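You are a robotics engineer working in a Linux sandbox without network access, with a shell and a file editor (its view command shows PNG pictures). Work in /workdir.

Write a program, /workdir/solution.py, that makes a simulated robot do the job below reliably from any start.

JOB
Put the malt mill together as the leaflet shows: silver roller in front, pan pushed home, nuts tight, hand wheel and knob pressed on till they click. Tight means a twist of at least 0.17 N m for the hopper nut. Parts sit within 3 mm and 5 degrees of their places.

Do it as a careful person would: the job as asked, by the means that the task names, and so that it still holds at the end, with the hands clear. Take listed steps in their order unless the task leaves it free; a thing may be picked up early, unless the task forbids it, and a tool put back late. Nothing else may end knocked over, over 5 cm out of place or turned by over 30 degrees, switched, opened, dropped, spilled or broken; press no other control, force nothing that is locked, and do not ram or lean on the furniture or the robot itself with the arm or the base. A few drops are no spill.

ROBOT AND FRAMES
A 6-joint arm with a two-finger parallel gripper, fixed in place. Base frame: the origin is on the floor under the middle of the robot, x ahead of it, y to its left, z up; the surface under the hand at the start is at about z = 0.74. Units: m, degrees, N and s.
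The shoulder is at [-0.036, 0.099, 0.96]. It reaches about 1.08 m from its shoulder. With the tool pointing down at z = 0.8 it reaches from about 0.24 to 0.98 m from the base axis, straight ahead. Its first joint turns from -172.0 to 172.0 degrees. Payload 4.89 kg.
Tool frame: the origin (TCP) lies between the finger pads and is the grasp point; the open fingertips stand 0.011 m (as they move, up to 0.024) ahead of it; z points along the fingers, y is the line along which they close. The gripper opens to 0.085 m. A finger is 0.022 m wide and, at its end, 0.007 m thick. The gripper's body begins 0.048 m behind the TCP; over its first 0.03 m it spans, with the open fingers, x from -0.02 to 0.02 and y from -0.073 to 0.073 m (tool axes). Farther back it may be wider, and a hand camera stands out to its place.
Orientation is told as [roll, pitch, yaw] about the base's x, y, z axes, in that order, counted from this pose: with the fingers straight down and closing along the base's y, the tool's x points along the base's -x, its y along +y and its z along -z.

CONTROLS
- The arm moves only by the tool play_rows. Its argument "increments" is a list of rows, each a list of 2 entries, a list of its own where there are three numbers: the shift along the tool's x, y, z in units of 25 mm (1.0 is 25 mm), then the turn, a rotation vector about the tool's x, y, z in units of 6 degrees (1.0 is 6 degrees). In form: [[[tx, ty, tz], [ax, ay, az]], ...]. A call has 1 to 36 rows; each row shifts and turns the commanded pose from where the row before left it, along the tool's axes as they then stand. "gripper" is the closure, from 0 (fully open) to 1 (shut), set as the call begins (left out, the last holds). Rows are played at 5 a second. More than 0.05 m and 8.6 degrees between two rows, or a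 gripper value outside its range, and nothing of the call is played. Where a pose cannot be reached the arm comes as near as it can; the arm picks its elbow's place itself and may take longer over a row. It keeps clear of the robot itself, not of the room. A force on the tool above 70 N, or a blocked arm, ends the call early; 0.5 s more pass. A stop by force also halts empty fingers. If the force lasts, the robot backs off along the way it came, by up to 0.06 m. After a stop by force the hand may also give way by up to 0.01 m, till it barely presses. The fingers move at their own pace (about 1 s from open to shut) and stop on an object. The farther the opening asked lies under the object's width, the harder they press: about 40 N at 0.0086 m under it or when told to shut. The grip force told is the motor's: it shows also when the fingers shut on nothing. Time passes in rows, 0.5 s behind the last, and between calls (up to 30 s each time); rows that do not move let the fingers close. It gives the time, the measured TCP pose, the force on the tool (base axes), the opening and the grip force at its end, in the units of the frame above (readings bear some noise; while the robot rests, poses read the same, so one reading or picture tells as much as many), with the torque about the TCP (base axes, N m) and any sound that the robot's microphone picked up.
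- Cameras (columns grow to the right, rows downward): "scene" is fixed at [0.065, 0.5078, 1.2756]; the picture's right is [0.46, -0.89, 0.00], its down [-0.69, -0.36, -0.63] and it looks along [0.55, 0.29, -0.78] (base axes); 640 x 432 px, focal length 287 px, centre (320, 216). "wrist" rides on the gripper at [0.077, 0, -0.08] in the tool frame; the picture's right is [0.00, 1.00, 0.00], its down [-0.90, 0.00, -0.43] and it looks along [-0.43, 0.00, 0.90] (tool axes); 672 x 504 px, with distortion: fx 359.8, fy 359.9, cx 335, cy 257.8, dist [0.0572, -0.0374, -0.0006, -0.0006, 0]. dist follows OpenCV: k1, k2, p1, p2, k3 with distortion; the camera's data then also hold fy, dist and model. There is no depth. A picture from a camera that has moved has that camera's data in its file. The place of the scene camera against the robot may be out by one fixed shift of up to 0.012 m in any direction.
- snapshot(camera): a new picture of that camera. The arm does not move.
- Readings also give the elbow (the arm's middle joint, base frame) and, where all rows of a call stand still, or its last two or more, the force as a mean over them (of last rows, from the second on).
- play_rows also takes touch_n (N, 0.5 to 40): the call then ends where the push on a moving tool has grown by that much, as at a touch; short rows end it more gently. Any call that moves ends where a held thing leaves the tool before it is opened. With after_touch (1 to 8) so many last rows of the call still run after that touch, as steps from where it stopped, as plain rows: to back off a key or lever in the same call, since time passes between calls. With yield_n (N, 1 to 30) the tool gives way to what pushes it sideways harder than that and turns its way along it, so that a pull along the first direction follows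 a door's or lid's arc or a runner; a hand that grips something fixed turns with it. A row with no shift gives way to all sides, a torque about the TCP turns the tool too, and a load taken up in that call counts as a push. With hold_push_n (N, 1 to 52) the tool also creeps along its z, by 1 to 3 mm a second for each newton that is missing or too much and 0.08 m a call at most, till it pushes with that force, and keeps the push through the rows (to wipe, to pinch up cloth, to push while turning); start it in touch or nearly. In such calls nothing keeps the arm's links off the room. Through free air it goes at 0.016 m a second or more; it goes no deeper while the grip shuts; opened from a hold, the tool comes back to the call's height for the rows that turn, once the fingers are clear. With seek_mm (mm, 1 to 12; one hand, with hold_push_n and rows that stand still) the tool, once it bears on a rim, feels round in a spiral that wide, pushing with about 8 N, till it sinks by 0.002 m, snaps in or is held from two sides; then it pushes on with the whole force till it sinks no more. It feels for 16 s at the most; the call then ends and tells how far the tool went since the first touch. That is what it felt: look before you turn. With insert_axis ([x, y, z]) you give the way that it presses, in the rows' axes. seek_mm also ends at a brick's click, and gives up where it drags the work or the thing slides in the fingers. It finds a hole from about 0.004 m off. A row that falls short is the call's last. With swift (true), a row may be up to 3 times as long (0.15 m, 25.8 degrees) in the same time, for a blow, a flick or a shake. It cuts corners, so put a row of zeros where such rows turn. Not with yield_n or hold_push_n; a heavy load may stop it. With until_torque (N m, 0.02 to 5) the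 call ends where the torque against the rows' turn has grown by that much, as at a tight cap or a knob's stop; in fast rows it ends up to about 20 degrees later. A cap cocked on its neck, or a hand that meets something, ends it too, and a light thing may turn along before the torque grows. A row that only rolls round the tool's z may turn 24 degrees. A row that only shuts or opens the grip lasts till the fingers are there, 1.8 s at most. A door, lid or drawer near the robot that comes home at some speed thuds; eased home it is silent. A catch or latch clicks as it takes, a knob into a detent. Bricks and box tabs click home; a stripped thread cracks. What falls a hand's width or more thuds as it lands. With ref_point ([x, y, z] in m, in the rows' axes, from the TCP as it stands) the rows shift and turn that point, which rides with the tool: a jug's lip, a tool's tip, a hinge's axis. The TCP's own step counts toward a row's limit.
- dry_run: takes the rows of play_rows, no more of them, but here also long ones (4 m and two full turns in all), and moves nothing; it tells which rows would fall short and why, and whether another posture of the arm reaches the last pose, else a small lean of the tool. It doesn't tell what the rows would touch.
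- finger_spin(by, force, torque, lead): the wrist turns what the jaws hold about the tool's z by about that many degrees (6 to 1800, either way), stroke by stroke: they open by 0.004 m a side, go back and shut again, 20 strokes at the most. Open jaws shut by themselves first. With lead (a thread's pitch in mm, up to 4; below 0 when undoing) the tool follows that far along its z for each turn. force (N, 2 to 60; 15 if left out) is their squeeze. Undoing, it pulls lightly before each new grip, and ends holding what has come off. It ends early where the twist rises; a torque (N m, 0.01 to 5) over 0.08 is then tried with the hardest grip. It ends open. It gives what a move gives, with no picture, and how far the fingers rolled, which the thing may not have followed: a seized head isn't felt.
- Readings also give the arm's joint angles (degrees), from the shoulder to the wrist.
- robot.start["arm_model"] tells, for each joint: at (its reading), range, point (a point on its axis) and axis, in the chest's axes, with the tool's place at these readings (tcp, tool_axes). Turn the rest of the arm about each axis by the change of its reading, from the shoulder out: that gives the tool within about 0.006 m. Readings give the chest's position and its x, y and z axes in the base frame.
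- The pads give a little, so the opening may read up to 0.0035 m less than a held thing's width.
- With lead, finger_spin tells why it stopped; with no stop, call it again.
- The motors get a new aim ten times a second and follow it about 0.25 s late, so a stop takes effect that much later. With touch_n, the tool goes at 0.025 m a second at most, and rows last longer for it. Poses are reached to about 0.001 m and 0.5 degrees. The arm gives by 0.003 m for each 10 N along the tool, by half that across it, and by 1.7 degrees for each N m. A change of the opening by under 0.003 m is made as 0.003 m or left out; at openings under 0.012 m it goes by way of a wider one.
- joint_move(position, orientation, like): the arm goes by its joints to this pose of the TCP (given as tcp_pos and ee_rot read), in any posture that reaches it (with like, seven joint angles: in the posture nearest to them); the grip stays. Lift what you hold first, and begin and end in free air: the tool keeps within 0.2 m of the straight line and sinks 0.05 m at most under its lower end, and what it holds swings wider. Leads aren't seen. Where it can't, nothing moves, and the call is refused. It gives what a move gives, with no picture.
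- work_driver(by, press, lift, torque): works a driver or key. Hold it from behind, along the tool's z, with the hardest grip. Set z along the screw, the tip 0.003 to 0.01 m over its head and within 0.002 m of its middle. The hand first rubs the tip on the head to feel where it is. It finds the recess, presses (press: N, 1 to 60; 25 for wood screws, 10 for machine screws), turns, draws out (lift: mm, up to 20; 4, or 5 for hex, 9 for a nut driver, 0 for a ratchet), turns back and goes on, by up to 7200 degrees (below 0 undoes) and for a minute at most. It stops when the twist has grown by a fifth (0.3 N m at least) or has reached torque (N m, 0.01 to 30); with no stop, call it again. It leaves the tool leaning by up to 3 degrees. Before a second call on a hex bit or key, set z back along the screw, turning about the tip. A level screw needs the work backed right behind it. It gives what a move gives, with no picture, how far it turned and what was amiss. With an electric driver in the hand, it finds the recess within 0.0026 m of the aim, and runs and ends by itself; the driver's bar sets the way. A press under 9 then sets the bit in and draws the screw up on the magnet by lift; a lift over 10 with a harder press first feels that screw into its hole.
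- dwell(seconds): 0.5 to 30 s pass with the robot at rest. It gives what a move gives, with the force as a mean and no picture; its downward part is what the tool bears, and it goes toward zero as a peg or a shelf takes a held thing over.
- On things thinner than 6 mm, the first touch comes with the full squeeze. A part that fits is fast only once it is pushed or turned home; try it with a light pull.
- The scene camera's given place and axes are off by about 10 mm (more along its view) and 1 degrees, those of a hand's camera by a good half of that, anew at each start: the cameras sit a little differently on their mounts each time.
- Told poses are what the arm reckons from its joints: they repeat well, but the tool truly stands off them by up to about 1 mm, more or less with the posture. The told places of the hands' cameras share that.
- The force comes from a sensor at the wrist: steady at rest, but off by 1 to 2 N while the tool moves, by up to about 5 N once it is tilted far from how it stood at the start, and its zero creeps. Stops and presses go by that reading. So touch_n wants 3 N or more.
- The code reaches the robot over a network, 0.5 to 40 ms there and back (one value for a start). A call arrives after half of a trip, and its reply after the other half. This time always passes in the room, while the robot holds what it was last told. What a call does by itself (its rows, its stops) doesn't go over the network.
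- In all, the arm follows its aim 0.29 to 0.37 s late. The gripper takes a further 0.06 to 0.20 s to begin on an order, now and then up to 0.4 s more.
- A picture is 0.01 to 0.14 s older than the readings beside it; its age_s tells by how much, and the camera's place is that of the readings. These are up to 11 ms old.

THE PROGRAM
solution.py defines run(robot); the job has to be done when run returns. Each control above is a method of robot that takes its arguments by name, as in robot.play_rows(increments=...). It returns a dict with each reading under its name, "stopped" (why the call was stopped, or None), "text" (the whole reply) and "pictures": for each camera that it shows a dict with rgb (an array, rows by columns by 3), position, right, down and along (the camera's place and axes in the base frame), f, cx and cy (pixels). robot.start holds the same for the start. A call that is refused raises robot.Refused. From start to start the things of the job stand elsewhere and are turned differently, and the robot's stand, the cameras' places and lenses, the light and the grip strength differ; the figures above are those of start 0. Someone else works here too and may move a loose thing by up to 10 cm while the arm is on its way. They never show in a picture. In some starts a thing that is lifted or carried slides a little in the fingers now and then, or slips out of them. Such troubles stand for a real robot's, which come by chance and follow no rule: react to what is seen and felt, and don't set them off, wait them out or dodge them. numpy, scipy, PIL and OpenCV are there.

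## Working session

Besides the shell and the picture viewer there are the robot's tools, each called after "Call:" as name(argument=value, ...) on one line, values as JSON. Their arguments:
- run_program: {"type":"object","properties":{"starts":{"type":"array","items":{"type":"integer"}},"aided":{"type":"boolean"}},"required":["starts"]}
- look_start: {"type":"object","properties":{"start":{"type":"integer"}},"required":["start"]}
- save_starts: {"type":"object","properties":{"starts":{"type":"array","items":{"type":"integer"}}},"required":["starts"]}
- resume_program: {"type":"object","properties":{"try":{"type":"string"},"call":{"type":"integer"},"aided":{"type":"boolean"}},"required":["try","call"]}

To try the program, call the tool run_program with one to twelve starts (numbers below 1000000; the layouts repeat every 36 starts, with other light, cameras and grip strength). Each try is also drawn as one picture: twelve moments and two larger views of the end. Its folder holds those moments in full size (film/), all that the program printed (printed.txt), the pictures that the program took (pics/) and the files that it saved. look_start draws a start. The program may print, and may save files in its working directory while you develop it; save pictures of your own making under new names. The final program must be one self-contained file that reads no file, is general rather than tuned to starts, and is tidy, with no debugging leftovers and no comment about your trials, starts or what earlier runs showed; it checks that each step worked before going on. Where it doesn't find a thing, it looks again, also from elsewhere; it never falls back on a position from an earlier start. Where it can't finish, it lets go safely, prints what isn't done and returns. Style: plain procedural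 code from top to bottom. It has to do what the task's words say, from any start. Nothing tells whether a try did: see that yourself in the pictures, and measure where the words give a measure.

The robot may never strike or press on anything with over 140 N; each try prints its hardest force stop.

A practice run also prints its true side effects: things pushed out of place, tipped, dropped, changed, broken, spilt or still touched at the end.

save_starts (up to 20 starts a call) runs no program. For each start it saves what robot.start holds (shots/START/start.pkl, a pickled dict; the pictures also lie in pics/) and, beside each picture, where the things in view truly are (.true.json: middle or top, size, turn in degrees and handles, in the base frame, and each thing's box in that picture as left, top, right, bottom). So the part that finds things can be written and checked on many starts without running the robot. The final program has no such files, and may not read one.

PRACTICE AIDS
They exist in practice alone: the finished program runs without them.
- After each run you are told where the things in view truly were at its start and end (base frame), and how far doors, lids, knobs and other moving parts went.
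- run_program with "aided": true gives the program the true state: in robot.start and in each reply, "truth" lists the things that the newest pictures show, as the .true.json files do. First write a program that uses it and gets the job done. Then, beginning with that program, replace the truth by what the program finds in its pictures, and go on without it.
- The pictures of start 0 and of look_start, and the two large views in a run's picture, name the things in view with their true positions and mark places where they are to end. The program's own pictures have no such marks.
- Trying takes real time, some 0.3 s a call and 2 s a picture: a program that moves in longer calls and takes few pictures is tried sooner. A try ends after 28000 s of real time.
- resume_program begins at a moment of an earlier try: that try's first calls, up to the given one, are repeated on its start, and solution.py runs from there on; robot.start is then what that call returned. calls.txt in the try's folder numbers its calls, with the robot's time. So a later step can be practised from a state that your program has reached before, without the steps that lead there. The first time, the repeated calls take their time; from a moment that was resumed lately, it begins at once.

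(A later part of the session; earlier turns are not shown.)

```bash
cd /workdir && cat dev/src/52_stray.py dev/src/50_find.py
```

```text
# ---------------------------------------------------------------- things that lie any way up

GRID = 48
HEIGHTS = np.arange(0.01, 0.24, 0.012)


def lookalikes(thing):
    """Model and pose of those solids of the other things that share a colour with a thing."""
    colours = ['mixed'] + [body.colour for body in thing.model.solids]
    return [(SimpleNamespace(solids=[body for body in other.solids if body.colour in colours]), pose)
            for other, pose in in_the_way(thing)]


def stray_spots(thing, views, centre, reach):
    """The middles of the patches in a thing's main colour that no other thing accounts for."""
    chart = make_chart(views, centre, reach, HEIGHTS, lookalikes(thing))
    cells, width = chart.cells, np.median(thing.model.size)
    match = chart.colours[..., COLOURS.index(thing.model.solids[0].colour)] ** 2 * np.minimum(chart.witnesses / 2, 1)
    match = ndimage.gaussian_filter(match, 0.3 * width / np.array([0.012, CELL, CELL]), mode='nearest')
    beside_mill = np.linalg.norm(cells - now.frame.pose[:3, 3], axis=2) > 0.12
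    match[(HEIGHTS > width / 2 + 0.02)[:, None, None] & beside_mill] = 0
    spots, least = [], max(0.3 * match.max(), 0.04)
    while len(spots) < 6 and match.max() > least:
        index, row, column = np.unravel_index(match.argmax(), match.shape)
        spots.append(cells[row, column] + HEIGHTS[index] * EZ)
        LOG('      stray', thing.name, _r(spots[-1] / MM, 0), '%.2f' % match.max())
        for layer, z in zip(match, HEIGHTS):
            layer[np.linalg.norm(cells + z * EZ - spots[-1], axis=2) < 0.03 + max(thing.model.size) / 2] = 0
    return spots


def patch_round(view, thing, spot):
    """A coarse window of a view round a spot: where it shows a thing's colours, and where it counts."""
    colours = colour_maps(view, lookalikes(thing))
    half = (np.linalg.norm(thing.model.size) / 2 + 0.015) * view.focal[0] / np.linalg.norm(view.pose[:3, 3] - spot)
    corner, cell = project(view, spot[None])[0] - half, 2 * half / GRID
    pixels = (corner + (np.mgrid[:GRID, :GRID].T + 0.5) * cell).astype(np.float32)
    window = cv2.remap(cv2.GaussianBlur(colours, (0, 0), 0.3 * cell), pixels, None, cv2.INTER_NEAREST)
    return SimpleNamespace(view=view, corner=corner, cell=cell, counts=0.3 + 0.7 * window[..., -1].ravel(),
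                           shows=window[..., np.unique(thing.model.colour)].sum(axis=2).ravel())


def cover(patches, thing, poses):
    """How well a thing at each of the poses covers the patches' colours and nothing else."""
    placed = thing.model.skin @ poses[:, :3, :3].transpose(0, 2, 1) + poses[:, None, :3, 3]
    both, either = 0.0, 1e-6
    for patch in patches:
        cells = ((project(patch.view, placed.reshape(-1, 3)) - patch.corner) / patch.cell).astype(int)
        covered = np.zeros((len(poses), GRID * GRID), np.float32)
        np.put_along_axis(covered, (cells.clip(0, GRID - 1) @ (1, GRID)).reshape(len(poses), -1), 1, axis=1)
        both += covered @ patch.shows
        either += covered @ (patch.counts - patch.shows) + patch.shows.sum()
    return both / either


def above_table(thing, poses):
    poses[:, 2, 3] = np.maximum(poses[:, 2, 3], now.table - (poses[:, 2, :3] @ thing.model.corners.T).min(axis=1))
    return poses


def best_cover(patches, thing, pose, scales):
    """Improve a pose's cover by trying others round it, nearer and nearer."""
    for scale in scales:
        spread = scale * np.repeat([0.08 * max(thing.model.size), 12], 3)
        poses = above_table(thing, np.vstack([[pose], scattered(thing, pose, spread, 40)]))
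        pose = poses[cover(patches, thing, poses).argmax()]
    return pose


def covering_poses(patches, thing, spot):
    """Poses, turned in all ways, at which a thing covers its colours round a spot."""
    for _ in range(2):
        poses = above_table(thing, scattered(thing, shift(*spot - thing.model.middle), (0, 0, 0, 180, 180, 180), 1200))
        scores = cover(patches, thing, poses)
        spot = apply(best_cover(patches, thing, poses[scores.argmax()], (1.5, 1, 1, 0.5)), thing.model.middle)
    found = []
    while scores.max() > 0 and len(found) < 16:
        found.append(best_cover(patches, thing, poses[scores.argmax()], (0.8, 0.6, 0.4, 0.3, 0.2, 0.1)))
        scores[turned_apart(thing, poses, poses[scores.argmax()]) < 30] = 0
    return found


def can_rest(thing, pose):
    """Whether a thing at a pose bears on something, and sinks neither into the table nor into the mill."""
    spheres, others = part_spheres(thing.model, pose), [other for other in now.things if other is not thing]
    fixed = [other for other in others if other.on_mill is not None or other.name == 'leaflet']
    height = spheres[:, 2].min() - now.table
    return min(height, distance_to(fixed, spheres)) > -4 * MM and min(height, distance_to(others, spheres)) < 5 * MM


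def pose_in(views, thing, spot, guesses=()):
    """The pose that suits the views best, among some guesses and all turns round a spot, and its merit."""
    patches = [patch_round(view, thing, spot) for view in views]

    def merit(found):
        return found[1] + 0.5 * cover(patches, thing, found[0][None])[0] if can_rest(thing, found[0]) else 0.0

    fits = [fit(views, thing.model, pose, ANYHOW, (10, 7, 5, 3, 2), in_the_way(thing))
            for pose in list(guesses) + covering_poses(patches, thing, spot)]
    if not fits:
        return None, 0.0
    best = max(fits, key=merit)
    best = max(best, fit_widely(views, thing, turned_right(views, thing, best[0]), ANYHOW), key=merit)
    best = fit(views, thing.model, turned_right(views, thing, best[0]), ANYHOW, (3, 2), in_the_way(thing))
    pose = best[0]
    LOG('      poses', thing.name, _r(sorted(map(merit, fits), reverse=True)[:5], 2), '%.2f' % merit(best), _r(apply(inverse(now.frame.pose) @ pose, thing.model.middle) / MM, 0), 'share %.2f' % best[1], 'tilt %.0f' % angle_between(pose[:3, 2], EZ))
    level = levelled(thing, pose)
    if displacement(thing, pose, level) < 3 * MM and turned_apart(thing, [level], pose)[0] < 20:
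        pose = fit(views, thing.model, level, ON_TABLE, (3, 2), in_the_way(thing))[0]
    return pose, merit(best)


# ---------------------------------------------------------------- finding things

CELL = 4 * MM
LAYERS = np.array([0, 5, 12, 21, 30, 42, 58, 74, 95, 113]) * MM


def ramp(values, low, high):
    return np.clip((values - low) / (high - low), 0, 1)


def tints(view):
    """Logarithms of red over green, of blue over green and of green."""
    red, green, blue = np.log(cv2.blur(view.smooth, (3, 3)) + 4).transpose(2, 0, 1)
    return red - green, blue - green, green


def largest_patch(mask):
    labels, count = ndimage.label(ndimage.binary_opening(mask, iterations=2))
    return labels == 1 + np.argmax(np.bincount(labels.ravel())[1:]) if count else labels > 0


def green_spot(view):
    """Where the largest green patch of a picture stands on the table, or None."""
    redness, blueness, _ = tints(view)
    rows, columns = np.nonzero(largest_patch((redness < -0.3) & (blueness < 0.03)))
    if len(rows) < 300:
        return None
    spot = on_table(view, np.c_[columns.mean(), rows.mean()], 0.06)[0]
    return spot if outward(spot)[1] < 1.1 else None


def table_tint(view, spot):
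    """The median tint of the table round a spot."""
    points = np.vstack([ring(radius, shift(*spot[:2], TABLE_HEIGHT))[0] for radius in (0.12, 0.15, 0.18, 0.21)])
    pixels = project(view, points)
    return np.median(sample(np.dstack(tints(view)[:2]), pixels[in_picture(view, pixels), None])[:, 0], axis=0)


def on_table(view, pixels, z=0.0):
    """Where the lines of sight through pixels come down to a height over the table."""
    rays = np.c_[(pixels - view.centre) / view.focal, np.ones(len(pixels))] @ view.pose[:3, :3].T
    return view.pose[:3, 3] + rays * (now.table + z - view.pose[2, 3]) / np.minimum(rays[:, 2:], -0.01)


def colour_maps(view, masked):
    """How much each pixel looks like each of the colours, and last whether it counts at all."""
    redness, blueness, light = tints(view)
    u, v = redness - now.tint[0], blueness - now.tint[1]
    shown = ~silhouette(view, view.hand + masked, 3)
    if now.outline is not None:
        coarse = np.mgrid[1.5:shown.shape[1]:4, 1.5:shown.shape[0]:4].T
        inside = inside_by(now.outline, on_table(view, coarse.reshape(-1, 2))).reshape(coarse.shape[:2])
        shown &= cv2.resize(inside, shown.shape[::-1]) > 0
    like_table = 1 - ramp(np.hypot(u, v), 0.07, 0.12)
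    light = light - np.median(light[like_table > 0.5] if like_table.max() > 0.5 else light)
    green = ramp(-u, 0.12, 0.25) * ramp(-v, 0.08, 0.18)
    red = ramp(u, 0.3, 0.42) * ramp(u + v, 0.0, 0.15)
    yellow = ramp(-v, 0.28, 0.42) * ramp(u, 0.0, 0.1) * (1 - red)
    grey = (1 - green) * (1 - red) * (1 - yellow)
    pale = grey * np.maximum(1 - like_table, ramp(light, 0.2, 0.4)) * ramp(light, -1.1, -0.6)
    black = grey * np.maximum((1 - like_table) * ramp(-light, 0.15, 0.5), ramp(-light, 0.8, 1.1))
    table = like_table * (1 - black) * (1 - pale)
    slope = np.linalg.norm(cv2.morphologyEx(view.smooth, cv2.MORPH_GRADIENT, np.ones((3, 3))), axis=2)
    edge = cv2.blur(cv2.dilate(ramp(slope - 6 * view.noise, 8, 45), np.ones((3, 3))), (3, 3))
    maps = np.dstack([table, green, yellow, red, pale, black, edge, 1 - table, np.ones_like(u)])
    doubtful = pale * black * silhouette(view, mill())
    return (maps * (shown * (1 - doubtful))[..., None]).astype(np.float32)


def make_chart(views, centre, reach, layers=LAYERS, masked=()):
    """The views' mean colours in layers of cells over the table, and where any view shows it bare."""
    steps = np.arange(-reach, reach, CELL)
    cells = np.dstack(np.meshgrid(centre[0] + steps, centre[1] + steps, now.table, indexing='ij'))
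    total = np.zeros((len(layers), *cells.shape[:2], len(COLOURS) + 1), np.float32)
    bare = np.zeros(cells.shape[:2], np.float32)
    for view in views:
        colours = colour_maps(view, list(masked))
        for k, z in enumerate(layers):
            pixels = project(view, cells.reshape(-1, 3) + z * EZ).reshape(*bare.shape, 2).astype(np.float32)
            layer = cv2.remap(colours, pixels, None, cv2.INTER_NEAREST)
            total[k] += layer
            bare = bare if k else np.maximum(bare, layer[..., 0])
    for layer in total:
        layer[..., :-1] /= np.maximum(layer[..., -1:], 1)
    return SimpleNamespace(cells=cells, bare=bare, colours=total[..., :-1], witnesses=total[..., -1])


def note_table(views, centre):
    """Note the table's outline, and the room that it and the robot's stand leave the arm."""
    now.outline = None
    chart = make_chart(views, centre, 0.9, [0.0])
    points = chart.cells[largest_patch(chart.bare > 0.6)][:, :2]
    if len(points) < 500:
        raise Failed('the table is not in view')
    now.outline = ConvexHull(points).equations
    now.room = ConvexHull(np.vstack([points, ring(0.3, shift(*SHOULDER))[0][:, :2]])).equations


def footprint_rim(part, pose):
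    """Points on the table just outside what a part covers."""
    reach = int(np.linalg.norm(part.size) / CELL) + 4
    covered = np.zeros((2 * reach + 1, 2 * reach + 1), np.uint8)
    for body in part.solids:
        corners = (16 * (apply(pose, body.corners)[:, 1::-1] / CELL + reach)).astype(np.int32)
        cv2.fillConvexPoly(covered, cv2.convexHull(corners), 1, shift=4)
    rim = ndimage.distance_transform_edt(covered == 0)
    return (np.argwhere((rim > 0.5) & (rim < 2.5)) - reach) @ np.eye(2, 3) * CELL


def template(thing, rest):
    """Points (x, y, layer, colour, weight) on a thing's faces, on its upper edges and round its foot."""
    part = thing.model
    upper = part.edge[~hidden(part.solids, part.edge, apply(inverse(rest), EZ))]
    groups = [(apply(rest, part.face), part.colour, part.weight), (apply(rest, upper), COLOURS.index('edge'), 1),
              (footprint_rim(part, rest), 0, 1)]
    for points, colour, weight in groups:
        rows = np.column_stack(np.broadcast_arrays(*points.T[:2], np.abs(points[:, 2:] - LAYERS).argmin(axis=1),
                                                   colour, weight))
        rows = rows[(points[:, 2] < LAYERS[-1] + CELL) & ((points[:, 1] < 0.04) | (thing.name != 'leaflet'))]
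        yield rows[np.unique(np.linspace(0, len(rows) - 1, 90).astype(int))]


def likely_poses(thing, chart):
    """Scores and poses at which a thing's colours and edges fit the chart with bare table round it."""
    size, colours = len(chart.bare), chart.colours.copy()
    colours[0, :, :, 0] = chart.bare
    if now.rest.pose is not None and 'roller' in thing.name:
        beside = depth_outside(now.rest.model.bound, apply(inverse(now.rest.pose), chart.cells.reshape(-1, 3)))
        colours[0, beside.reshape(size, size) < 2 * CELL, 0] = 1
    spots = ndimage.binary_dilation(colours[LAYERS < thing.model.size[2] + CELL, :, :, -1].max(axis=0) > 0.5)
    spots[spots] = inside_by(now.outline, chart.cells[spots]) > 0.2 * min(thing.model.size)
    spots &= ndimage.binary_dilation(chart.bare > 0.5, iterations=24)
    flat, places, found = np.flatnonzero(spots)[:, None], chart.cells[spots], []

    def mean_under(rows, yaw):
        cells = np.round(rows[:, :2] @ turn(EZ, -yaw)[:2, :2] / CELL) @ (size, 1) + rows[:, 2] * size ** 2
        index = flat * len(COLOURS) + (cells * len(COLOURS) + rows[:, 3]).astype(int)
        return colours.take(index, mode='clip') @ (rows[:, 4] / rows[:, 4].sum()).astype(np.float32)

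    for rest in thing.rests if spots.any() else ():
        faces, edges, rim = template(thing, rest)
        for yaw in np.arange(0, 360 / len(upright(thing.alike)), min(15, 1.2 / max(thing.model.size))):
            scores = mean_under(faces, yaw) ** 0.6 * (0.2 + 0.8 * mean_under(edges, yaw)) * mean_under(rim, yaw)
            for _ in range(5):
                best = scores.argmax()
                found.append((scores[best], shift(*places[best]) @ turn(EZ, yaw) @ rest))
                scores[np.linalg.norm(places - places[best], axis=1) < 0.03] = 0
    if thing.name == 'silver roller' and now.rest.pose is not None:  # its colour hardly shows on the rest
        found += [(0.5, now.rest.pose @ way @ at(-10.7, side * 42.5, 6)) for way in HALF_TURNS for side in SIDES]
    return sorted(found, key=lambda item: -item[0])


def overlaps(thing, pose):
    """Whether a thing at a pose would stand where another is known to be."""
    points = apply(pose, thing.model.face)
    return any((depth_outside(other.model.bound, apply(inverse(other.pose), points)) < -MM).mean() > 0.1
               for other in now.things if other is not thing and other is not now.held and other.pose is not None
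               and not ('roller' in thing.name + other.name and 'rest' in (thing.name, other.name)))


def turned_apart(thing, poses, pose):
    """The angles between some poses of a thing and another, up to the thing's symmetry."""
    traces = np.einsum('nij,kij->nk', np.array(poses)[:, :3, :3], (pose @ thing.alike)[:, :3, :3])
    return np.degrees(np.arccos(np.clip((traces.max(axis=1) - 1) / 2, -1, 1)))


def displacement(thing, a, b):
    """How far a thing at one pose sticks out of the space that it takes at another."""
    corners = apply(inverse(b) @ a, np.vstack([body.corners for body in thing.model.solids]))
    return np.min([distance_outside(body, corners) for body in thing.model.solids], axis=0).max()


def scattered(thing, pose, spread, count):
    """Poses scattered round one by a spread of shifts and of turns about the thing's middle."""
    steps = now.chance.normal(size=(count, 6)) * np.r_[spread[:3], np.radians(spread[3:])]
    middle = shift(*apply(pose, thing.model.middle))
    return middle @ np.array([twist(step) for step in steps]) @ inverse(middle) @ pose


def fit_widely(views, thing, pose, spread):
    """Fit from a pose and, while the edges match poorly, from others round it and round the best so far."""
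    best = fit(views, thing.model, pose, spread, others=in_the_way(thing))
    for count in range(16):
        if best[1] < 0.85:
            start = scattered(thing, best[0] if count % 2 else pose, 0.6 * np.array(spread), 1)[0] if count else pose
            found = fit(views, thing.model, start, spread, FAR_AND_WIDE, in_the_way(thing))
            best = found if found[1] > best[1] + 0.05 else best
    return best


def best_views(views, thing, pose, count):
    """The views that show most of a thing at a pose."""
    def shown(view):
        share = seen(view, thing.model, pose, thing.model.edge[::5], in_the_way(thing)).mean()
        return share / np.linalg.norm(view.pose[:3, 3] - pose[:3, 3]) ** 0.4
    return sorted(views, key=shown)[-count:]


def identify(thing, views, chart):
    """The upright pose at which a thing's colours and edges match the views best, or None."""
    tried, best = [], (0.0, None)
    for score, pose in likely_poses(thing, chart):
        if len(tried) == 20 or score < 0.1 or best[0] > score + 0.85:
            break
        apart = [np.linalg.norm(apply(pose - old, thing.model.middle)) for old in tried]
        alike = [way < 0.015 and turned_apart(thing, [old], pose)[0] < 25 for way, old in zip(apart, tried)]
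        if any(alike) or sum(way < 0.05 for way in apart) > 4 or overlaps(thing, pose):
            continue
        tried.append(pose)
        pose, share = fit(best_views(views, thing, pose, 3), thing.model, pose, ROUGHLY, (10, 8, 6, 4, 3, 2),
                          in_the_way(thing))
        LOG('      ', thing.name, '%.2f %.2f' % (score, share), _r(pose[:3, 3] / MM, 0), round(heading(pose[:3, 0])))
        if share > 0.4 and score + 1.5 * share > best[0] and not overlaps(thing, pose):
            best = score + 1.5 * share, pose
    if best[1] is None:
        return None
    views = best_views(views, thing, best[1], 4)
    pose = fit(views, thing.model, turned_right(views, thing, best[1]), ROUGHLY, (4, 3), in_the_way(thing))[0]
    return fit(views, thing.model, levelled(thing, pose), ON_TABLE, (3, 2), in_the_way(thing))[0]


def most_upright(thing, pose):
    return max(pose @ thing.alike, key=lambda same: round(same[2, 2], 6))


def levelled(thing, pose):
    """The nearest pose in which a thing stands upright on the table or on the rollers' rest."""
    pose = most_upright(thing, pose)
    height = min((now.table + rest[2, 3] for rest in thing.rests), key=lambda z: abs(z - pose[2, 3]))
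    return shift(*pose[:2, 3], height) @ turn(EZ, heading(pose[:3, 0]))


def odd_share(views, thing, pose):
    """How well the views show those edges of a thing that tell one of its ends from the other."""
    hits = [[0.4] * 8]
    for view in views:
        points, tangents = visible_edges(view, thing.model, pose, in_the_way(thing))
        odd = np.min([depth_outside(body, points * (-1, -1, 1)) for body in thing.model.solids], axis=0) > MM
        if thing.name == 'knob':
            odd = (np.hypot(*points.T[:2]) < 6 * MM) & (unit(apply(inverse(pose), view.pose[:3, 3]))[2] < -0.4)
        if odd.any():
            hits.append(on_edge(view, *measure_edges(view, pose, points[odd], tangents[odd], 2)[2:]))
    return np.concatenate(hits).mean()


def turned_right(views, thing, pose):
    """The pose turned so that the thing's wall, handle, collar or bore is where the views show it."""
    if thing.name == 'knob':
        turns = [np.eye(4), at(z=26) @ turn(EX, 180)]
    elif thing.name == 'hand wheel':
        turns = [turn(EZ, angle) for angle in range(0, 360, 4)]
    else:
        turns = HALF_TURNS if thing.name in ('frame', 'pan', 'black roller', 'silver roller') else [np.eye(4)]
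    LOG('      odd', thing.name, _r([odd_share(views, thing, pose @ t) for t in turns[:2]], 2))
    return max(pose @ np.array(turns), key=lambda turned: odd_share(views, thing, turned))


def find_frame(views, spot):
    """Where the frame stands near a spot, as far as an uncalibrated camera tells; or None."""
    frame = now.frame
    clearest = best_views(views, frame, shift(*spot), 1)
    likely = likely_poses(frame, make_chart(views, spot, 0.26))[:8]
    fits = [fit(clearest, frame.model, pose, UNCALIBRATED, (14, 10, 8, 6, 4, 3)) for _, pose in likely]
    LOG('      frame', [(_r(a[0], 2), _r(b[1], 2)) for a, b in zip(likely, fits)])
    pose, share = max(fits, key=lambda found: found[1], default=(None, 0))
    return shift(*pose[:2, 3], now.table) @ turn(EZ, heading(pose[:3, 0])) if share > 0.4 else None
```

```bash
cd /workdir && cat dev/src/70_steps.py dev/src/80_mount.py
```

```text
# ---------------------------------------------------------------- taking and putting down

def fingers_empty():
    return now.opening < now.grasp.width - 6


def check_hold(view):
    """Follow a slide of the held part in the fingers; the simplest pose that fits the view is taken."""
    held, believed = now.held, now.tool @ now.in_hand
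    if fingers_empty():
        raise Failed('the %s slipped out of the fingers' % held.name)
    pose, share = fit([view], held.model, believed, SLIDING, (3, 2, 2), in_the_way(), now.tool)
    LOG('   tight', _m(believed, pose, held), '%.2f' % share)
    pads = now.tool @ at(z=fingertip(now.opening) - 8)
    for enough, spread, angles, reaches in ((0.9, SLIDING, [0], NEARBY), (0.9, TILTING, [0], NEARBY),
                                            (0.7, TILTING, [0, -10, 10], FAR_AND_WIDE)):
        starts = [at(z=-sunk) @ pads @ turn(EY, angle) @ inverse(pads) @ believed
                  for sunk in (0, 4, 8, 12) for angle in angles]
        for start in [pose] + starts if share < enough else ():
            found = fit([view], held.model, start, spread, reaches, in_the_way(), now.tool)
            pose, share = found if found[1] > share + 0.1 else (pose, share)
    LOG('   in hand', _m(believed, pose, held), '%.2f' % share)
    if share < 0.4:
        raise Failed('the %s is not in the fingers as it was taken' % held.name)
    if displacement(held, pose, believed) > (0.8 if share > 0.8 else 1.5) * MM:
        now.in_hand = inverse(now.tool) @ pose


def squeezed(in_hand, grasp):
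    """A part's pose in the hand once the pads have centred it and laid it flat."""
    miss = in_hand @ grasp.square
    return shift(miss[0, 3], 0, miss[2, 3]) @ turn(EY, rotation_vector(miss)[1]) @ inverse(grasp.square)


def reach_for(thing, grasp):
    """Bring the open fingers round a thing, looking at it from a little way off and again once there."""
    now.tried = [thing.pose @ grasp.pose]
    travel(thing.pose @ grasp.pose @ shift(z=-STAND_OFF), grasp.opening)
    views = [look()]
    pose, share = fit_widely(views, thing, thing.pose, ON_TABLE)
    if share < 0.5 or displacement(thing, pose, thing.pose) > 0.025:
        raise Failed('the %s is not where it was' % thing.name)
    if odd_share(views, thing, turned_right(views, thing, pose)) > odd_share(views, thing, pose) + 0.3:
        raise Failed('the %s is turned another way' % thing.name)
    thing.pose = pose
    settle(thing.pose @ grasp.pose @ shift(z=-0.04))
    if not feel(0.04 * now.aim[:3, 2], 0.004, 8):
        raise Failed('the fingers met something on their way to the %s' % thing.name)
    views = [look()]
    share = fit(views, thing.model, thing.pose, ON_TABLE, (4, 3, 2), in_the_way(thing))[1]
    pose, better = fit(views, thing.model, thing.pose, ON_TABLE, NEARBY, in_the_way(thing))
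    if better > max(share + 0.25, 0.7):
        thing.pose = pose
    elif share < 0.35:
        raise Failed('the %s is not between the fingers' % thing.name)


def take(plan):
    """Grasp a thing as planned and lift it a little."""
    thing, grasp = plan.thing, plan.grasp
    thing.pose = plan.origin
    reach_for(thing, grasp)
    set_fingers(grasp.width - 10)
    if abs(now.opening + 1 - grasp.width) > 3.5:
        set_fingers(grasp.opening)
        raise Failed('the fingers missed the %s' % thing.name)
    now.held, now.grasp, now.in_hand = thing, grasp, squeezed(inverse(now.tool) @ thing.pose, grasp)
    if not feel(0.025 * EZ, 0.005, 40 if thing is now.frame else 14) and not fingers_empty():
        release()
        raise Failed('the %s is stuck' % thing.name)
    check_hold(look())


def release():
    """Open the fingers and draw them back."""
    now.held.pose, now.held = now.tool @ now.in_hand, None
    set_fingers(ajar(now.grasp))
    nudge(-STAND_OFF * now.aim[:3, 2], 0.015)


def stands_high(goal):
    """Whether the held thing's lowest point is well above where it would be at a goal pose."""
    actual, wanted = (apply(pose, now.held.model.corners)[:, 2].min() for pose in (now.tool @ now.in_hand, goal))
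    return not fingers_empty() and actual > wanted + 0.008


def set_down(goal):
    """Put the held thing on the table."""
    thing, now.tried = now.held, [goal @ inverse(now.in_hand)]
    travel(shift(z=0.03) @ goal @ inverse(now.in_hand))
    feel(-0.038 * EZ, 1.5 * MM, 24 if thing is now.frame else 6)
    if stands_high(goal):
        check_hold(look())
    if stands_high(goal):
        raise Failed('there is something in the way of the %s' % thing.name)
    release()
    thing.pose = goal


def clear_hand():
    """Get the hand empty and free: what it still holds goes back to where it was taken."""
    if now.held is not None and not fingers_empty():
        try:
            return set_down(now.held.pose)
        except Failed:
            if not fingers_empty():
                feel((now.table - now.tool[2, 3]) * EZ, 0.005, 8)
                return release()
    if now.held is not None:
        now.held.pose, now.held = shift(*now.tool[:2, 3] - now.held.pose[:2, 3]) @ now.held.pose, None
    if now.tool[2, 3] < now.table + 0.25:
        feel(-STAND_OFF * now.aim[:3, 2], 0.01, 12)


def free_spots(thing):
    """A few places on the table within easy reach that may have room for a thing, the best first."""
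    others = [other for other in now.things if other is not thing]
    radius, spots = np.linalg.norm(thing.model.size[:2]) / 2, []
    for side in range(-60, 61, 3):
        for reach in np.arange(0.48, 0.88, 0.03):
            spot = polar(outward(now.frame.pose[:3, 3])[0] + side, reach, now.table)[:3, 3]
            room = min(distance_to(others, np.array([[*spot, radius + 0.04]])) + 0.04,
                       inside_by(now.outline, spot)[0] - radius - 0.03)
            if room + radius > min(thing.model.size[:2]) / 2 + 0.012:
                cost = np.linalg.norm(spot - thing.pose[:3, 3]) + abs(reach - 0.66) - 6 * room
                spots.append((cost + 20 * max(0.012 - room, 0), spot))
    chosen = []
    for _, spot in sorted(spots, key=lambda entry: entry[0]):
        if all(np.linalg.norm(spot - other) > 0.06 for other in chosen):
            chosen.append(spot)
    return chosen[:8]


def has_room(thing, pose):
    """Whether a thing at a pose keeps off the others and off the table's edge."""
    spheres, others = part_spheres(thing.model, pose), [other for other in now.things if other is not thing]
    return distance_to(others, spheres) > 0.01 and inside_by(now.outline, spheres).min() > 0.025


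def tilt_of(pose):
    return angle_between(pose[:3, 2], EZ)


def put_on_table(part, pose):
    """The pose shifted so that the part touches the table with its middle over the origin."""
    pose = shift(*-apply(pose, part.model.middle)) @ pose
    return shift(z=now.table - apply(pose, part.model.corners)[:, 2].min()) @ pose


def toppled(part, pose):
    """How a part comes to rest that is let go at a pose."""
    from_centre = part.model.corners - part.model.face.mean(axis=0)
    for step in np.r_[[3.0] * 40, 0.8 ** np.arange(-4, 12)]:
        corners = from_centre @ pose[:3, :3].T
        pose = turn(unit(np.cross(corners[corners[:, 2].argmin()], EZ)), step) @ pose
    pose = most_upright(part, pose)
    return put_on_table(part, levelled(part, pose) if tilt_of(pose) < 8 else pose)


def straighter(part, pose):
    """Pairs of a pose in which to let go of a part and the more upright one that it topples to."""
    tilt, found = tilt_of(pose), []
    for side in [heading(pose[:3, 2])] if tilt < 170 else heading(pose[:3, 0]) + np.arange(0, 360, 45):
        axis = turn(EZ, side)[:3, 1]
        for left in [angle for angle in (0, 15, 30, 45, 60, 75, 90, 100, 110, 120, 135) if angle < tilt]:
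            rest = put_on_table(part, turn(axis, left - tilt) @ pose)
            ends = [toppled(part, turn(axis, more) @ rest) for more in (0, 8)]
            if max(map(tilt_of, ends)) <= max(tilt - 25, 1):
                found.append((rest, ends[0]))
    return sorted(found, key=lambda pair: round(tilt_of(pair[1]) / 20) * 1000 + tilt_of(pair[0]))


def keep_off_table(tools, opening):
    """Which of the tool poses lean little enough and keep the hand off the table."""
    hand = hand_model(round(opening)).spheres
    lowest = tools[:, 2, 3] + (tools[:, 2, :3] @ hand[:, :3].T - hand[:, 3]).min(axis=1)
    return (lowest > now.table + 1.2 * MM) & (tools[:, 2, 2] < -0.41)


def askew(grasps, count):
    """Grasps that come at a part a little askew, so that the closing pads turn it square."""
    for index in now.chance.integers(len(grasps), size=count):
        grasp, step = grasps[index], now.chance.normal(size=6)
        pads = at(z=fingertip(grasp.width) - 5)
        miss = pads @ twist(step * (3 * MM, 3 * MM, MM, 0.25, 0.1, 0.25)) @ inverse(pads)
        yield SimpleNamespace(pose=grasp.pose @ miss, square=grasp.pose, width=grasp.width, cost=step @ step / 3,
                              opening=min(grasp.width + now.chance.uniform(5, 18), FULL_OPENING))


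def holds_for(part, grasps, pose, rest):
    """The holds (cost, grasp, origin) on a part at a pose with which it could be put down at rest."""
    origins = pose @ part.alike
    for grasp in grasps:
        free = keep_off_table(origins @ grasp.pose, grasp.opening)
        free &= keep_off_table(rest @ part.alike @ grasp.square, grasp.opening)
        cost, origin = easiest_pose(part, origins[free], grasp, grasp.opening)
        if origin is not None:
            yield cost + grasp.cost, grasp, origin


def can_go_on(part, pose, seats):
    """Whether a part at a pose can be taken for fitting or be set straighter."""
    if tilt_of(pose) < 1:
        return not seats or best_grasp(part, part.fitting, pose, seats) is not None
    return any(any(holds_for(part, part.shifting, pose, rest)) for rest, _ in straighter(part, pose))


def shifts(part, grasps, lying, rest):
    """Plans that put a part down at rest on a free spot, each with the shift and turn that take it there."""
    holds = sorted(holds_for(part, grasps, lying, rest), key=lambda hold: hold[0])[:12]
    for spot in free_spots(part) if holds else ():
        plans = []
        for place in (shift(*spot[:2]) @ turn(EZ, yaw) for yaw in range(0, 360, 30)):
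            for cost, grasp, origin in holds if has_room(part, place @ rest) else ():
                goal = place @ rest @ inverse(lying) @ origin
                plans.append(SimpleNamespace(thing=part, grasp=grasp, origin=origin, goal=goal, place=place,
                                             cost=cost + strain(goal @ grasp.square)))
        offered = []
        for plan in sorted(plans, key=lambda plan: plan.cost):
            if plan.cost < np.inf and not any(plan.place is place for place in offered) and \
                    hand_room(part, plan.goal, SimpleNamespace(pose=plan.grasp.square), ajar(plan.grasp)) > MM:
                offered.append(plan.place)
                yield plan


def plan_shift(part, seats=()):
    """A move that brings a part nearer to being taken for fitting: upright, in free space and in reach."""
    lying, fallback = most_upright(part, part.pose), None
    for rest, end in straighter(part, lying) + [(put_on_table(part, lying), toppled(part, lying))]:
        for plan in shifts(part, part.shifting, lying, rest):
            if can_go_on(part, plan.place @ end, seats):
                return plan
            fallback = fallback or plan
    return fallback


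def plan_freeing(part):
    """For a part that is hemmed in: a move of a part beside it, or one with a grasp that is askew."""
    for other in now.parts:
        if other is not part and other.on_mill is None:
            plan = plan_shift(other) if distance_to([other], part_spheres(part.model, part.pose)) < 0.03 else None
            if plan is not None:
                return plan
    grasps = (askew(part.shifting, 12000 // (len(part.alike) + 3)) for _ in range(3))
    rest = put_on_table(part, part.pose)
    return next((plan for some in grasps for plan in shifts(part, some, part.pose, rest)), None)


def move_aside(part, seats=()):
    """Put a part on a free spot of the table, as upright as the hand can set it."""
    plan = plan_shift(part, seats) or plan_freeing(part)
    if plan is None:
        raise Failed('the hand cannot get at the %s' % part.name)
    take(plan)
    set_down(plan.goal)
    search(plan.thing)


def fetch(part):
    """Take a part so that it can be fitted, after moving or righting it if need be; gives its seat."""
    seats = [now.frame.pose @ seat for seat in part.seats]
    for _ in range(6):
        plan = best_grasp(part, part.fitting, part.pose, seats)
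        LOG('plan', part.name, None if plan is None else _r(plan.cost, 2))
        if plan is not None:
            take(plan)
            return inverse(now.frame.pose) @ plan.goal
        move_aside(part, seats)
    raise Failed('the %s cannot be taken for fitting' % part.name)


# ---------------------------------------------------------------- fitting the parts

HOVER = {'black roller': 42, 'silver roller': 42, 'keeper': 30, 'hopper': 22, 'guard': 40, 'lid': 14}
THREAD, STROKE = 6.0, 25
# Twists in N m: the aim, and what will do where the fingers slide round the nut before that.
TIGHT, TIGHT_ENOUGH = 0.3, 0.22


def named(name):
    return next(thing for thing in now.things if thing.name == name)


def guide_for(part):
    """What a part is lined up with."""
    return named('hopper' if part.name in ('guard', 'lid') else 'frame')


def line_up(seat, offset):
    """Bring the held part to an offset (mm) from its seat, looking at it and at the mill."""
    travel(now.frame.pose @ at(*offset) @ seat @ inverse(now.in_hand))
    for _ in range(3):
        view = look()
        if not check_mill(view, guide_for(now.held)):
            raise Failed('the mill is not where it was')
        check_hold(view)
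        goal = now.frame.pose @ at(*offset) @ seat @ inverse(now.in_hand)
        correction = gap(goal, now.tool)[0]
        settle(goal)
        if correction < 5 * MM:
            break


def way_to_seat(seat):
    """What the held part lacks of its seat, in mm along the frame's axes."""
    held = inverse(now.frame.pose) @ now.tool @ now.in_hand
    return (apply(seat, now.held.model.middle) - apply(held, now.held.model.middle)) / MM


def feed(way, step=1.0, force=8):
    """Shift the tool by millimetres along the frame's axes until it presses on something."""
    through = feel(now.frame.pose[:3, :3] @ np.array(way) * MM, step * MM, force)
    if now.held is not None and fingers_empty():
        raise Failed('the %s slipped out of the fingers' % now.held.name)
    return through


def seek(direction):
    """Let a part that bears on a rim feel round for its way in, along a direction of the frame."""
    axis = now.aim[:3, :3].T @ now.frame.pose[:3, :3] @ direction
    play([], rest=2, seek_mm=3, hold_push_n=10, insert_axis=axis.tolist())
    now.aim = now.tool


def clicked():
    """Whether the last thing heard was the click of a push fit."""
    return now.heard.endswith('snap')


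def back_out(way):
    """Draw the held part back by millimetres along the frame's axes; one that is stuck is let go."""
    if not feed(way, 2, 16):
        name = now.held.name
        release()
        raise Failed('the %s is stuck on the mill' % name)


def insert(seat, direction, hover, short=0.0, force=12):
    """Bring the held part along a direction of the frame to its seat, or to so many mm short of it."""
    now.heard = ''
    for _ in range(3):
        line_up(seat, -hover * direction)
        for seeking in False, True:
            if seeking:
                seek(direction)
            feed(direction * (way_to_seat(seat) @ direction - short + 3), force=force)
            LOG('way', _r(way_to_seat(seat)))
            if clicked() or way_to_seat(seat) @ direction < short + (2.2 if seeking else 1.5):
                return
        back_out(direction * (way_to_seat(seat) @ direction - hover))
    raise Failed('the %s does not go on to its seat' % now.held.name)


def slide_in_pan(seat):
    """Lower the pan between the cheeks, just short of the back wall, and push it home."""
    for _ in range(3):
        line_up(seat, (0, -12, 112))
        if feed((0, 0, -80), 4, 12):
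            feed((0, 0, -38))
        LOG('way', _r(way_to_seat(seat)))
        if way_to_seat(seat)[2] > -6:
            feed((0, 17, 0), force=9)
            LOG('way', _r(way_to_seat(seat)))
            if way_to_seat(seat)[1] < 3:
                return
        back_out((0, way_to_seat(seat)[1] - 12, 0))
        back_out((0, 0, way_to_seat(seat)[2] + 112))
    raise Failed('the pan does not go home')


def press_on(seat):
    """Press the knob or the hand wheel on to its shaft till it clicks."""
    inward = -seat[:3, 2]
    insert(seat, inward, 22, force=10)
    for force in 13, 17:
        if not clicked():
            feed(7 * inward, 0.7, force)
    if not clicked():
        back_out(-22 * inward)
        raise Failed('the %s does not click' % now.held.name)


def twist_felt(poses):
    """The twist about the tool's axis at the end of a move."""
    play(poses)
    return -now.torque @ now.tool[:3, 2]


def wrench(start):
    """One slow stroke with a firm grip, ending once the nut is tight; gives the twist that it came to."""
    zero, twists, most = np.mean([twist_felt([start]) for _ in range(4)]), [0.0, 0.0], 0.0
    set_fingers(0)
    for angle in range(3, 2 * STROKE, 3):
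        twists.append(twist_felt([start @ turn(EZ, angle)]) - zero)
        most = max(most, np.mean(twists[-3:]))
        if most >= TIGHT:
            break
    LOG('twists', _r(twists, 2))
    return most


def screw_down(seat):
    """Set a nut on its stud, run it down in strokes that clear the hopper, and tighten it."""
    insert(seat, -EZ, 20, THREAD, force=5)
    loose, light, snug, twists = closure(ajar(now.grasp)), closure(now.grasp.width - 4), False, []
    set_fingers(ajar(now.grasp))
    settle(now.frame.pose @ at(z=THREAD - 1) @ seat @ inverse(now.grasp.pose @ now.in_hand) @ now.grasp.pose)
    start, end = now.aim @ turn(EZ, -STROKE), now.aim @ turn(EZ, STROKE)
    for _ in range(75):
        play([now.aim] + line(now.aim, start, angle=12.5), gripper=loose)
        if not snug:
            snug = not play([start] + line(start, end, angle=12.5), gripper=light, until_torque=0.15)
            continue
        twists.append(wrench(start))
        snug = twists[-1] > 0.06
        if twists[-1] >= TIGHT or sum(felt > TIGHT_ENOUGH for felt in twists) == 3:
            set_fingers(ajar(now.grasp))
            move(start @ turn(EZ, STROKE))
            return
    release()
    raise Failed('the nut does not come tight')


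def is_seated(part):
    """Whether pictures show a part on its seat; where the first leaves doubt, it looks from other sides."""
    views = [look()]
    check_mill(views[0], guide_for(part))
    pose, share = fit(views, part.model, part.pose, ON_SEAT, (4, 3, 2), in_the_way(part))
    LOG('seated', part.name, _m(part.pose, pose, part), '%.2f' % share)
    if share > 0.7 and displacement(part, pose, part.pose) < 2 * MM:
        return True
    views += views_round(apply(part.pose, part.model.middle), 0.25)
    pose, share = fit(views, part.model, part.pose, ON_SEAT, (4, 3, 2), in_the_way(part))
    other, other_share = fit_widely(views, part, pose, ANYHOW)
    LOG('examined', part.name, len(views), _m(part.pose, pose, part), '%.2f' % share, _m(part.pose, other, part), '%.2f' % other_share)
    pose, share = (other, other_share) if other_share > share + 0.05 else (pose, share)
    return share > 0.35 and displacement(part, pose, part.pose) < 3 * MM


def mount_part(part):
    seat = fetch(part)
    if part.name == 'pan':
        slide_in_pan(seat)
    elif part.name == 'nut':
        screw_down(seat)
    elif part.name in HOVER:
        insert(seat, -EZ, HOVER[part.name])
    else:
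        press_on(seat)
    release()
    part.on_mill, part.pose = seat, now.frame.pose @ seat
    if not is_seated(part):
        part.on_mill = None
        raise Failed('the %s is not on its seat' % part.name)


# ---------------------------------------------------------------- the job

ATTEMPTS = 12


def persist(step, thing):
    """Do a step; after a mishap, free the hand, find the mill and the thing again and try anew."""
    now.mishaps, now.tried = [], []
    for attempt in range(ATTEMPTS):
        try:
            if attempt:
                clear_hand()
                find_mill()
            if thing.pose is None or (attempt and thing is not now.frame):
                search(thing)
            return step(thing)
        except Failed as trouble:
            now.mishaps, now.tried = now.mishaps + now.tried, []
            print('Attempt %d with the %s: %s.' % (attempt + 1, thing.name, trouble))
            LOG('TROUBLE', thing.name, _r(apply(inverse(now.frame.pose), now.tool[:3, 3]) / MM, 0), str(trouble).replace('the arm was stopped on its way: stopped', ''))
    raise Failed('no attempt with the %s worked' % thing.name)


def check_lid():
    """The lid lies loose; if it has not stayed on while the last parts were fitted, put it on again."""
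    lid = named('lid')
    look_at(apply(lid.pose, lid.model.middle), 0.22, 0, 65)
    if not is_seated(lid):
        lid.on_mill = None
        search(lid)
        persist(mount_part, lid)


def withdraw():
    """Leave the hand empty, open and well above the table."""
    try:
        if now.held is not None or now.tool[2, 3] < now.table + 0.1:
            clear_hand()
        ahead = now.tool if now.frame.pose is None else now.frame.pose
        travel(polar(outward(ahead[:3, 3])[0], 0.48, now.table + 0.36) @ FINGERS_DOWN)
        set_fingers(FULL_OPENING)
    except (Failed, now.robot.Refused) as trouble:
        print('The hand stays where it is: %s.' % trouble)


def run(robot):
    now.robot, now.heard, now.held, now.views, now.chance = robot, '', None, [], np.random.default_rng(0)
    now.table, now.tint, now.outline, now.room, now.mount, now.zoom = TABLE_HEIGHT, None, None, None, np.eye(4), 1.0
    now.frame, now.parts, now.rest = mill_frame(), mill_parts(), new_thing('rest', rest_model(), HALF_TURNS)
    now.things = [now.frame] + now.parts + [now.rest, new_thing('leaflet', leaflet_model())]
    read(robot.start)
    now.aim = now.tool
    try:
        survey()
        persist(face_frame, now.frame)
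        for part in now.parts:
            persist(mount_part, part)
        check_lid()
        print('The mill is assembled.')
    except (Failed, robot.Refused) as trouble:
        print('Stopped: %s.' % trouble)
        print('Not fitted: %s.' % ', '.join(part.name for part in now.parts if part.on_mill is None))
    withdraw()
```

```bash
cd /workdir && grep -n "black roller\|silver roller" runs/043_start2016/log.txt | cut -c1-220 | head -100
```

```text
43:  59.4        black roller 0.59 0.56 [665.0, 455.0, 744.0] 108
44:  59.4       odd black roller [0.56, 0.17]
45:  59.4    fit black roller [0.2, 0.2, -0.1, -0.0, -0.0, -0.3] 0.54
46:  59.4        silver roller 0.57 0.54 [587.0, 429.0, 745.0] -71
47:  59.4       odd silver roller [0.58, 0.22]
48:  59.4    fit silver roller [-0.0, -0.0, -0.1, 0.0, -0.0, 0.2] 0.56
208: 249.1 > mount_part black roller #102 cpu 60
209: 249.1 plan black roller 0.28
212: 264.5 TROUBLE black roller [240.0, 21.0, 107.0] the black roller is not where it was
218: 276.0 > search black roller #109 cpu 62
222: 286.9        black roller 0.58 0.58 [665.0, 455.0, 744.0] 110
223: 286.9       odd black roller [0.47, 0.19]
224: 286.9    fit black roller [-0.2, 0.1, -0.2, 0.0, 0.0, -0.1] 0.55
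225: 286.9       stray black roller [425.0, 407.0, 749.0] 0.23
226: 286.9       stray black roller [533.0, 523.0, 749.0] 0.12
227: 286.9       odd black roller [0.61, 0.16]
228: 286.9       odd black roller [0.61, 0.16]
229: 286.9       poses black roller [0.81, 0.78, 0.59, 0.56, 0.49] 0.74 [231.0, 28.0, 22.0] share 0.57 tilt 87
230: 286.9    fit black roller [-0.3, -0.5, -0.1, -0.0, -0.0, -0.2] 0.55
231: 286.9       odd black roller [0.4, 0.09]
232: 286.9       odd black roller [0.4, 0.09]
233: 286.9       poses black roller [0.0, 0.0, 0.0, 0.0, 0.0] 0.00 [-11.0, 19.0, 83.0] share 0.44 tilt 2
234: 286.9       odd black roller [0.4, 0.09]
235: 286.9       odd black roller [0.4, 0.08]
236: 286.9       poses black roller [0.33, 0.31, 0.28, 0.26, 0.26] 0.34 [88.0, -148.0, 43.0] share 0.26 tilt 151
237: 286.9       odd black roller [0.29, 0.06]
238: 286.9       odd black roller [0.37, 0.09]
239: 286.9       poses black roller [0.28, 0.26, 0.25, 0.25, 0.25] 0.29 [107.0, -32.0, 46.0] share 0.23 tilt 107
240: 286.9 > examine black roller #115 cpu 82
244: 318.1       odd black roller [0.64, 0.09]
245: 318.1       odd black roller [0.65, 0.09]
246: 318.1       poses black roller [0.84, 0.82, 0.64, 0.62, 0.52] 0.86 [231.0, 28.0, 21.0] share 0.66 tilt 5
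247: 318.1    fit black roller [-0.2, 0.0, -0.3, 0.0, 0.0, -0.0] 0.62
272: 356.9        silver roller 0.63 0.50 [587.0, 429.0, 743.0] -71
273: 356.9        silver roller 0.60 0.30 [622.0, 436.0, 740.0] 76
274: 356.9        silver roller 0.60 0.55 [665.0, 455.0, 745.0] 109
275: 356.9        silver roller 0.59 0.29 [602.0, 428.0, 739.0] -16
276: 356.9        silver roller 0.57 0.27 [599.0, 435.0, 741.0] 57
277: 356.9       odd silver roller [0.6, 0.15]
278: 356.9    fit silver roller [-0.0, 0.0, 0.0, -0.0, -0.0, -0.4] 0.54
294: 356.9        black roller 0.43 0.53 [587.0, 429.0, 744.0] -71
295: 356.9        black roller 0.42 0.37 [598.0, 375.0, 745.0] 105
296: 356.9        black roller 0.41 0.38 [607.0, 379.0, 739.0] 111
297: 356.9        black roller 0.41 0.41 [594.0, 410.0, 739.0] 109
298: 356.9        black roller 0.40 0.33 [580.0, 483.0, 735.0] -80
299: 356.9       odd black roller [0.64, 0.04]
300: 356.9    fit black roller [-0.1, 0.1, 0.1, -0.0, -0.0, 0.0] 0.59
301: 356.9       stray black roller [631.0, 664.0, 749.0] 0.28
302: 356.9       stray black roller [347.0, 860.0, 749.0] 0.26
303: 356.9       stray black roller [423.0, 404.0, 749.0] 0.15
304: 356.9       stray black roller [979.0, 524.0, 749.0] 0.15
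305: 356.9       stray black roller [451.0, 576.0, 917.0] 0.12
306: 356.9       stray black roller [743.0, 772.0, 749.0] 0.09
307: 356.9       odd black roller [0.62, 0.08]
308: 356.9       odd black roller [0.62, 0.08]
309: 356.9       poses black roller [0.77, 0.77, 0.75, 0.73, 0.64] 0.77 [199.0, -50.0, 23.0] share 0.60 tilt 79
310: 356.9    fit black roller [-0.4, -0.0, 0.1, 0.0, -0.0, 0.2] 0.60
311: 356.9       odd black roller [0.26, 0.25]
312: 356.9       odd black roller [0.26, 0.25]
313: 356.9       poses black roller [0.32, 0.32, 0.31, 0.26, 0.25] 0.33 [5.0, 33.0, 77.0] share 0.29 tilt 95
314: 356.9       odd black roller [0.17, 0.12]
315: 356.9       odd black roller [0.17, 0.12]
316: 356.9       poses black roller [0.24, 0.22, 0.2, 0.0, 0.0] 0.25 [58.0, 127.0, 62.0] share 0.24 tilt 34
317: 356.9       odd black roller [0.31, 0.4]
318: 356.9       odd black roller [0.4, 0.26]
319: 356.9       poses black roller [0.36, 0.36, 0.34, 0.3, 0.29] 0.44 [-240.0, 168.0, 133.0] share 0.44 tilt 94
320: 356.9       odd black roller [0.29, 0.21]
321: 356.9       odd black roller [0.29, 0.21]
322: 356.9       poses black roller [0.34, 0.3, 0.28, 0.27, 0.26] 0.33 [92.0, -168.0, 99.0] share 0.27 tilt 78
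323: 356.9       odd black roller [0.21, 0.28]
324: 356.9       odd black roller [0.31, 0.31]
325: 356.9       poses black roller [0.32, 0.32, 0.31, 0.0, 0.0] 0.37 [-9.0, -34.0, 122.0] share 0.32 tilt 113
326: 356.9       odd black roller [0.4, 0.4]
327: 356.9       odd black roller [0.4, 0.4]
328: 356.9       poses black roller [0.0, 0.0, 0.0, 0.0, 0.0] 0.00 [107.0, 291.0, 21.0] share 0.00 tilt 144
329: 356.9 > examine black roller #139 cpu 136
333: 398.1       odd black roller [0.68, 0.08]
334: 398.1       odd black roller [0.68, 0.08]
335: 398.1       poses black roller [0.74, 0.7, 0.65, 0.53, 0.44] 0.75 [199.0, -50.0, 22.0] share 0.56 tilt 65
336: 398.1    fit black roller [-0.1, -0.1, -0.2, 0.0, -0.0, 0.1] 0.56
337: 398.1 FOUND black roller [231.0, 28.0, 22.0] tilt 0
338: 398.1 > mount_part black roller #145 cpu 142
339: 398.1 plan black roller 0.3
342: 407.9 TROUBLE black roller [240.0, 21.0, 107.0] the black roller is not where it was
348: 416.9 > search black roller #151 cpu 144
352: 427.7        black roller 0.37 0.27 [603.0, 378.0, 743.0] 112
353: 427.7        black roller 0.36 0.59 [587.0, 429.0, 745.0] -71
354: 427.7       odd black roller [0.56, 0.07]
355: 427.7    fit black roller [0.0, -0.1, -0.1, 0.0, -0.0, 0.1] 0.59
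356: 427.7       stray black roller [428.0, 407.0, 749.0] 0.25
357: 427.7       stray black roller [528.0, 519.0, 749.0] 0.13
358: 427.7       odd black roller [0.59, 0.05]
359: 427.7       odd black roller [0.59, 0.05]
360: 427.7       poses black roller [0.77, 0.76, 0.52, 0.27, 0.26] 0.77 [199.0, -50.0, 21.0] share 0.60 tilt 9
361: 427.7    fit black roller [-0.0, -0.3, -0.1, 0.0, -0.0, 0.1] 0.58
362: 427.7       odd black roller [0.4, 0.06]
363: 427.7       odd black roller [0.4, 0.06]
364: 427.7       poses black roller [0.0, 0.0, 0.0, 0.0, 0.0] 0.00 [-12.0, 19.0, 83.0] share 0.47 tilt 2
365: 427.7       odd black roller [0.24, 0.08]
366: 427.7       odd black roller [0.24, 0.08]
```

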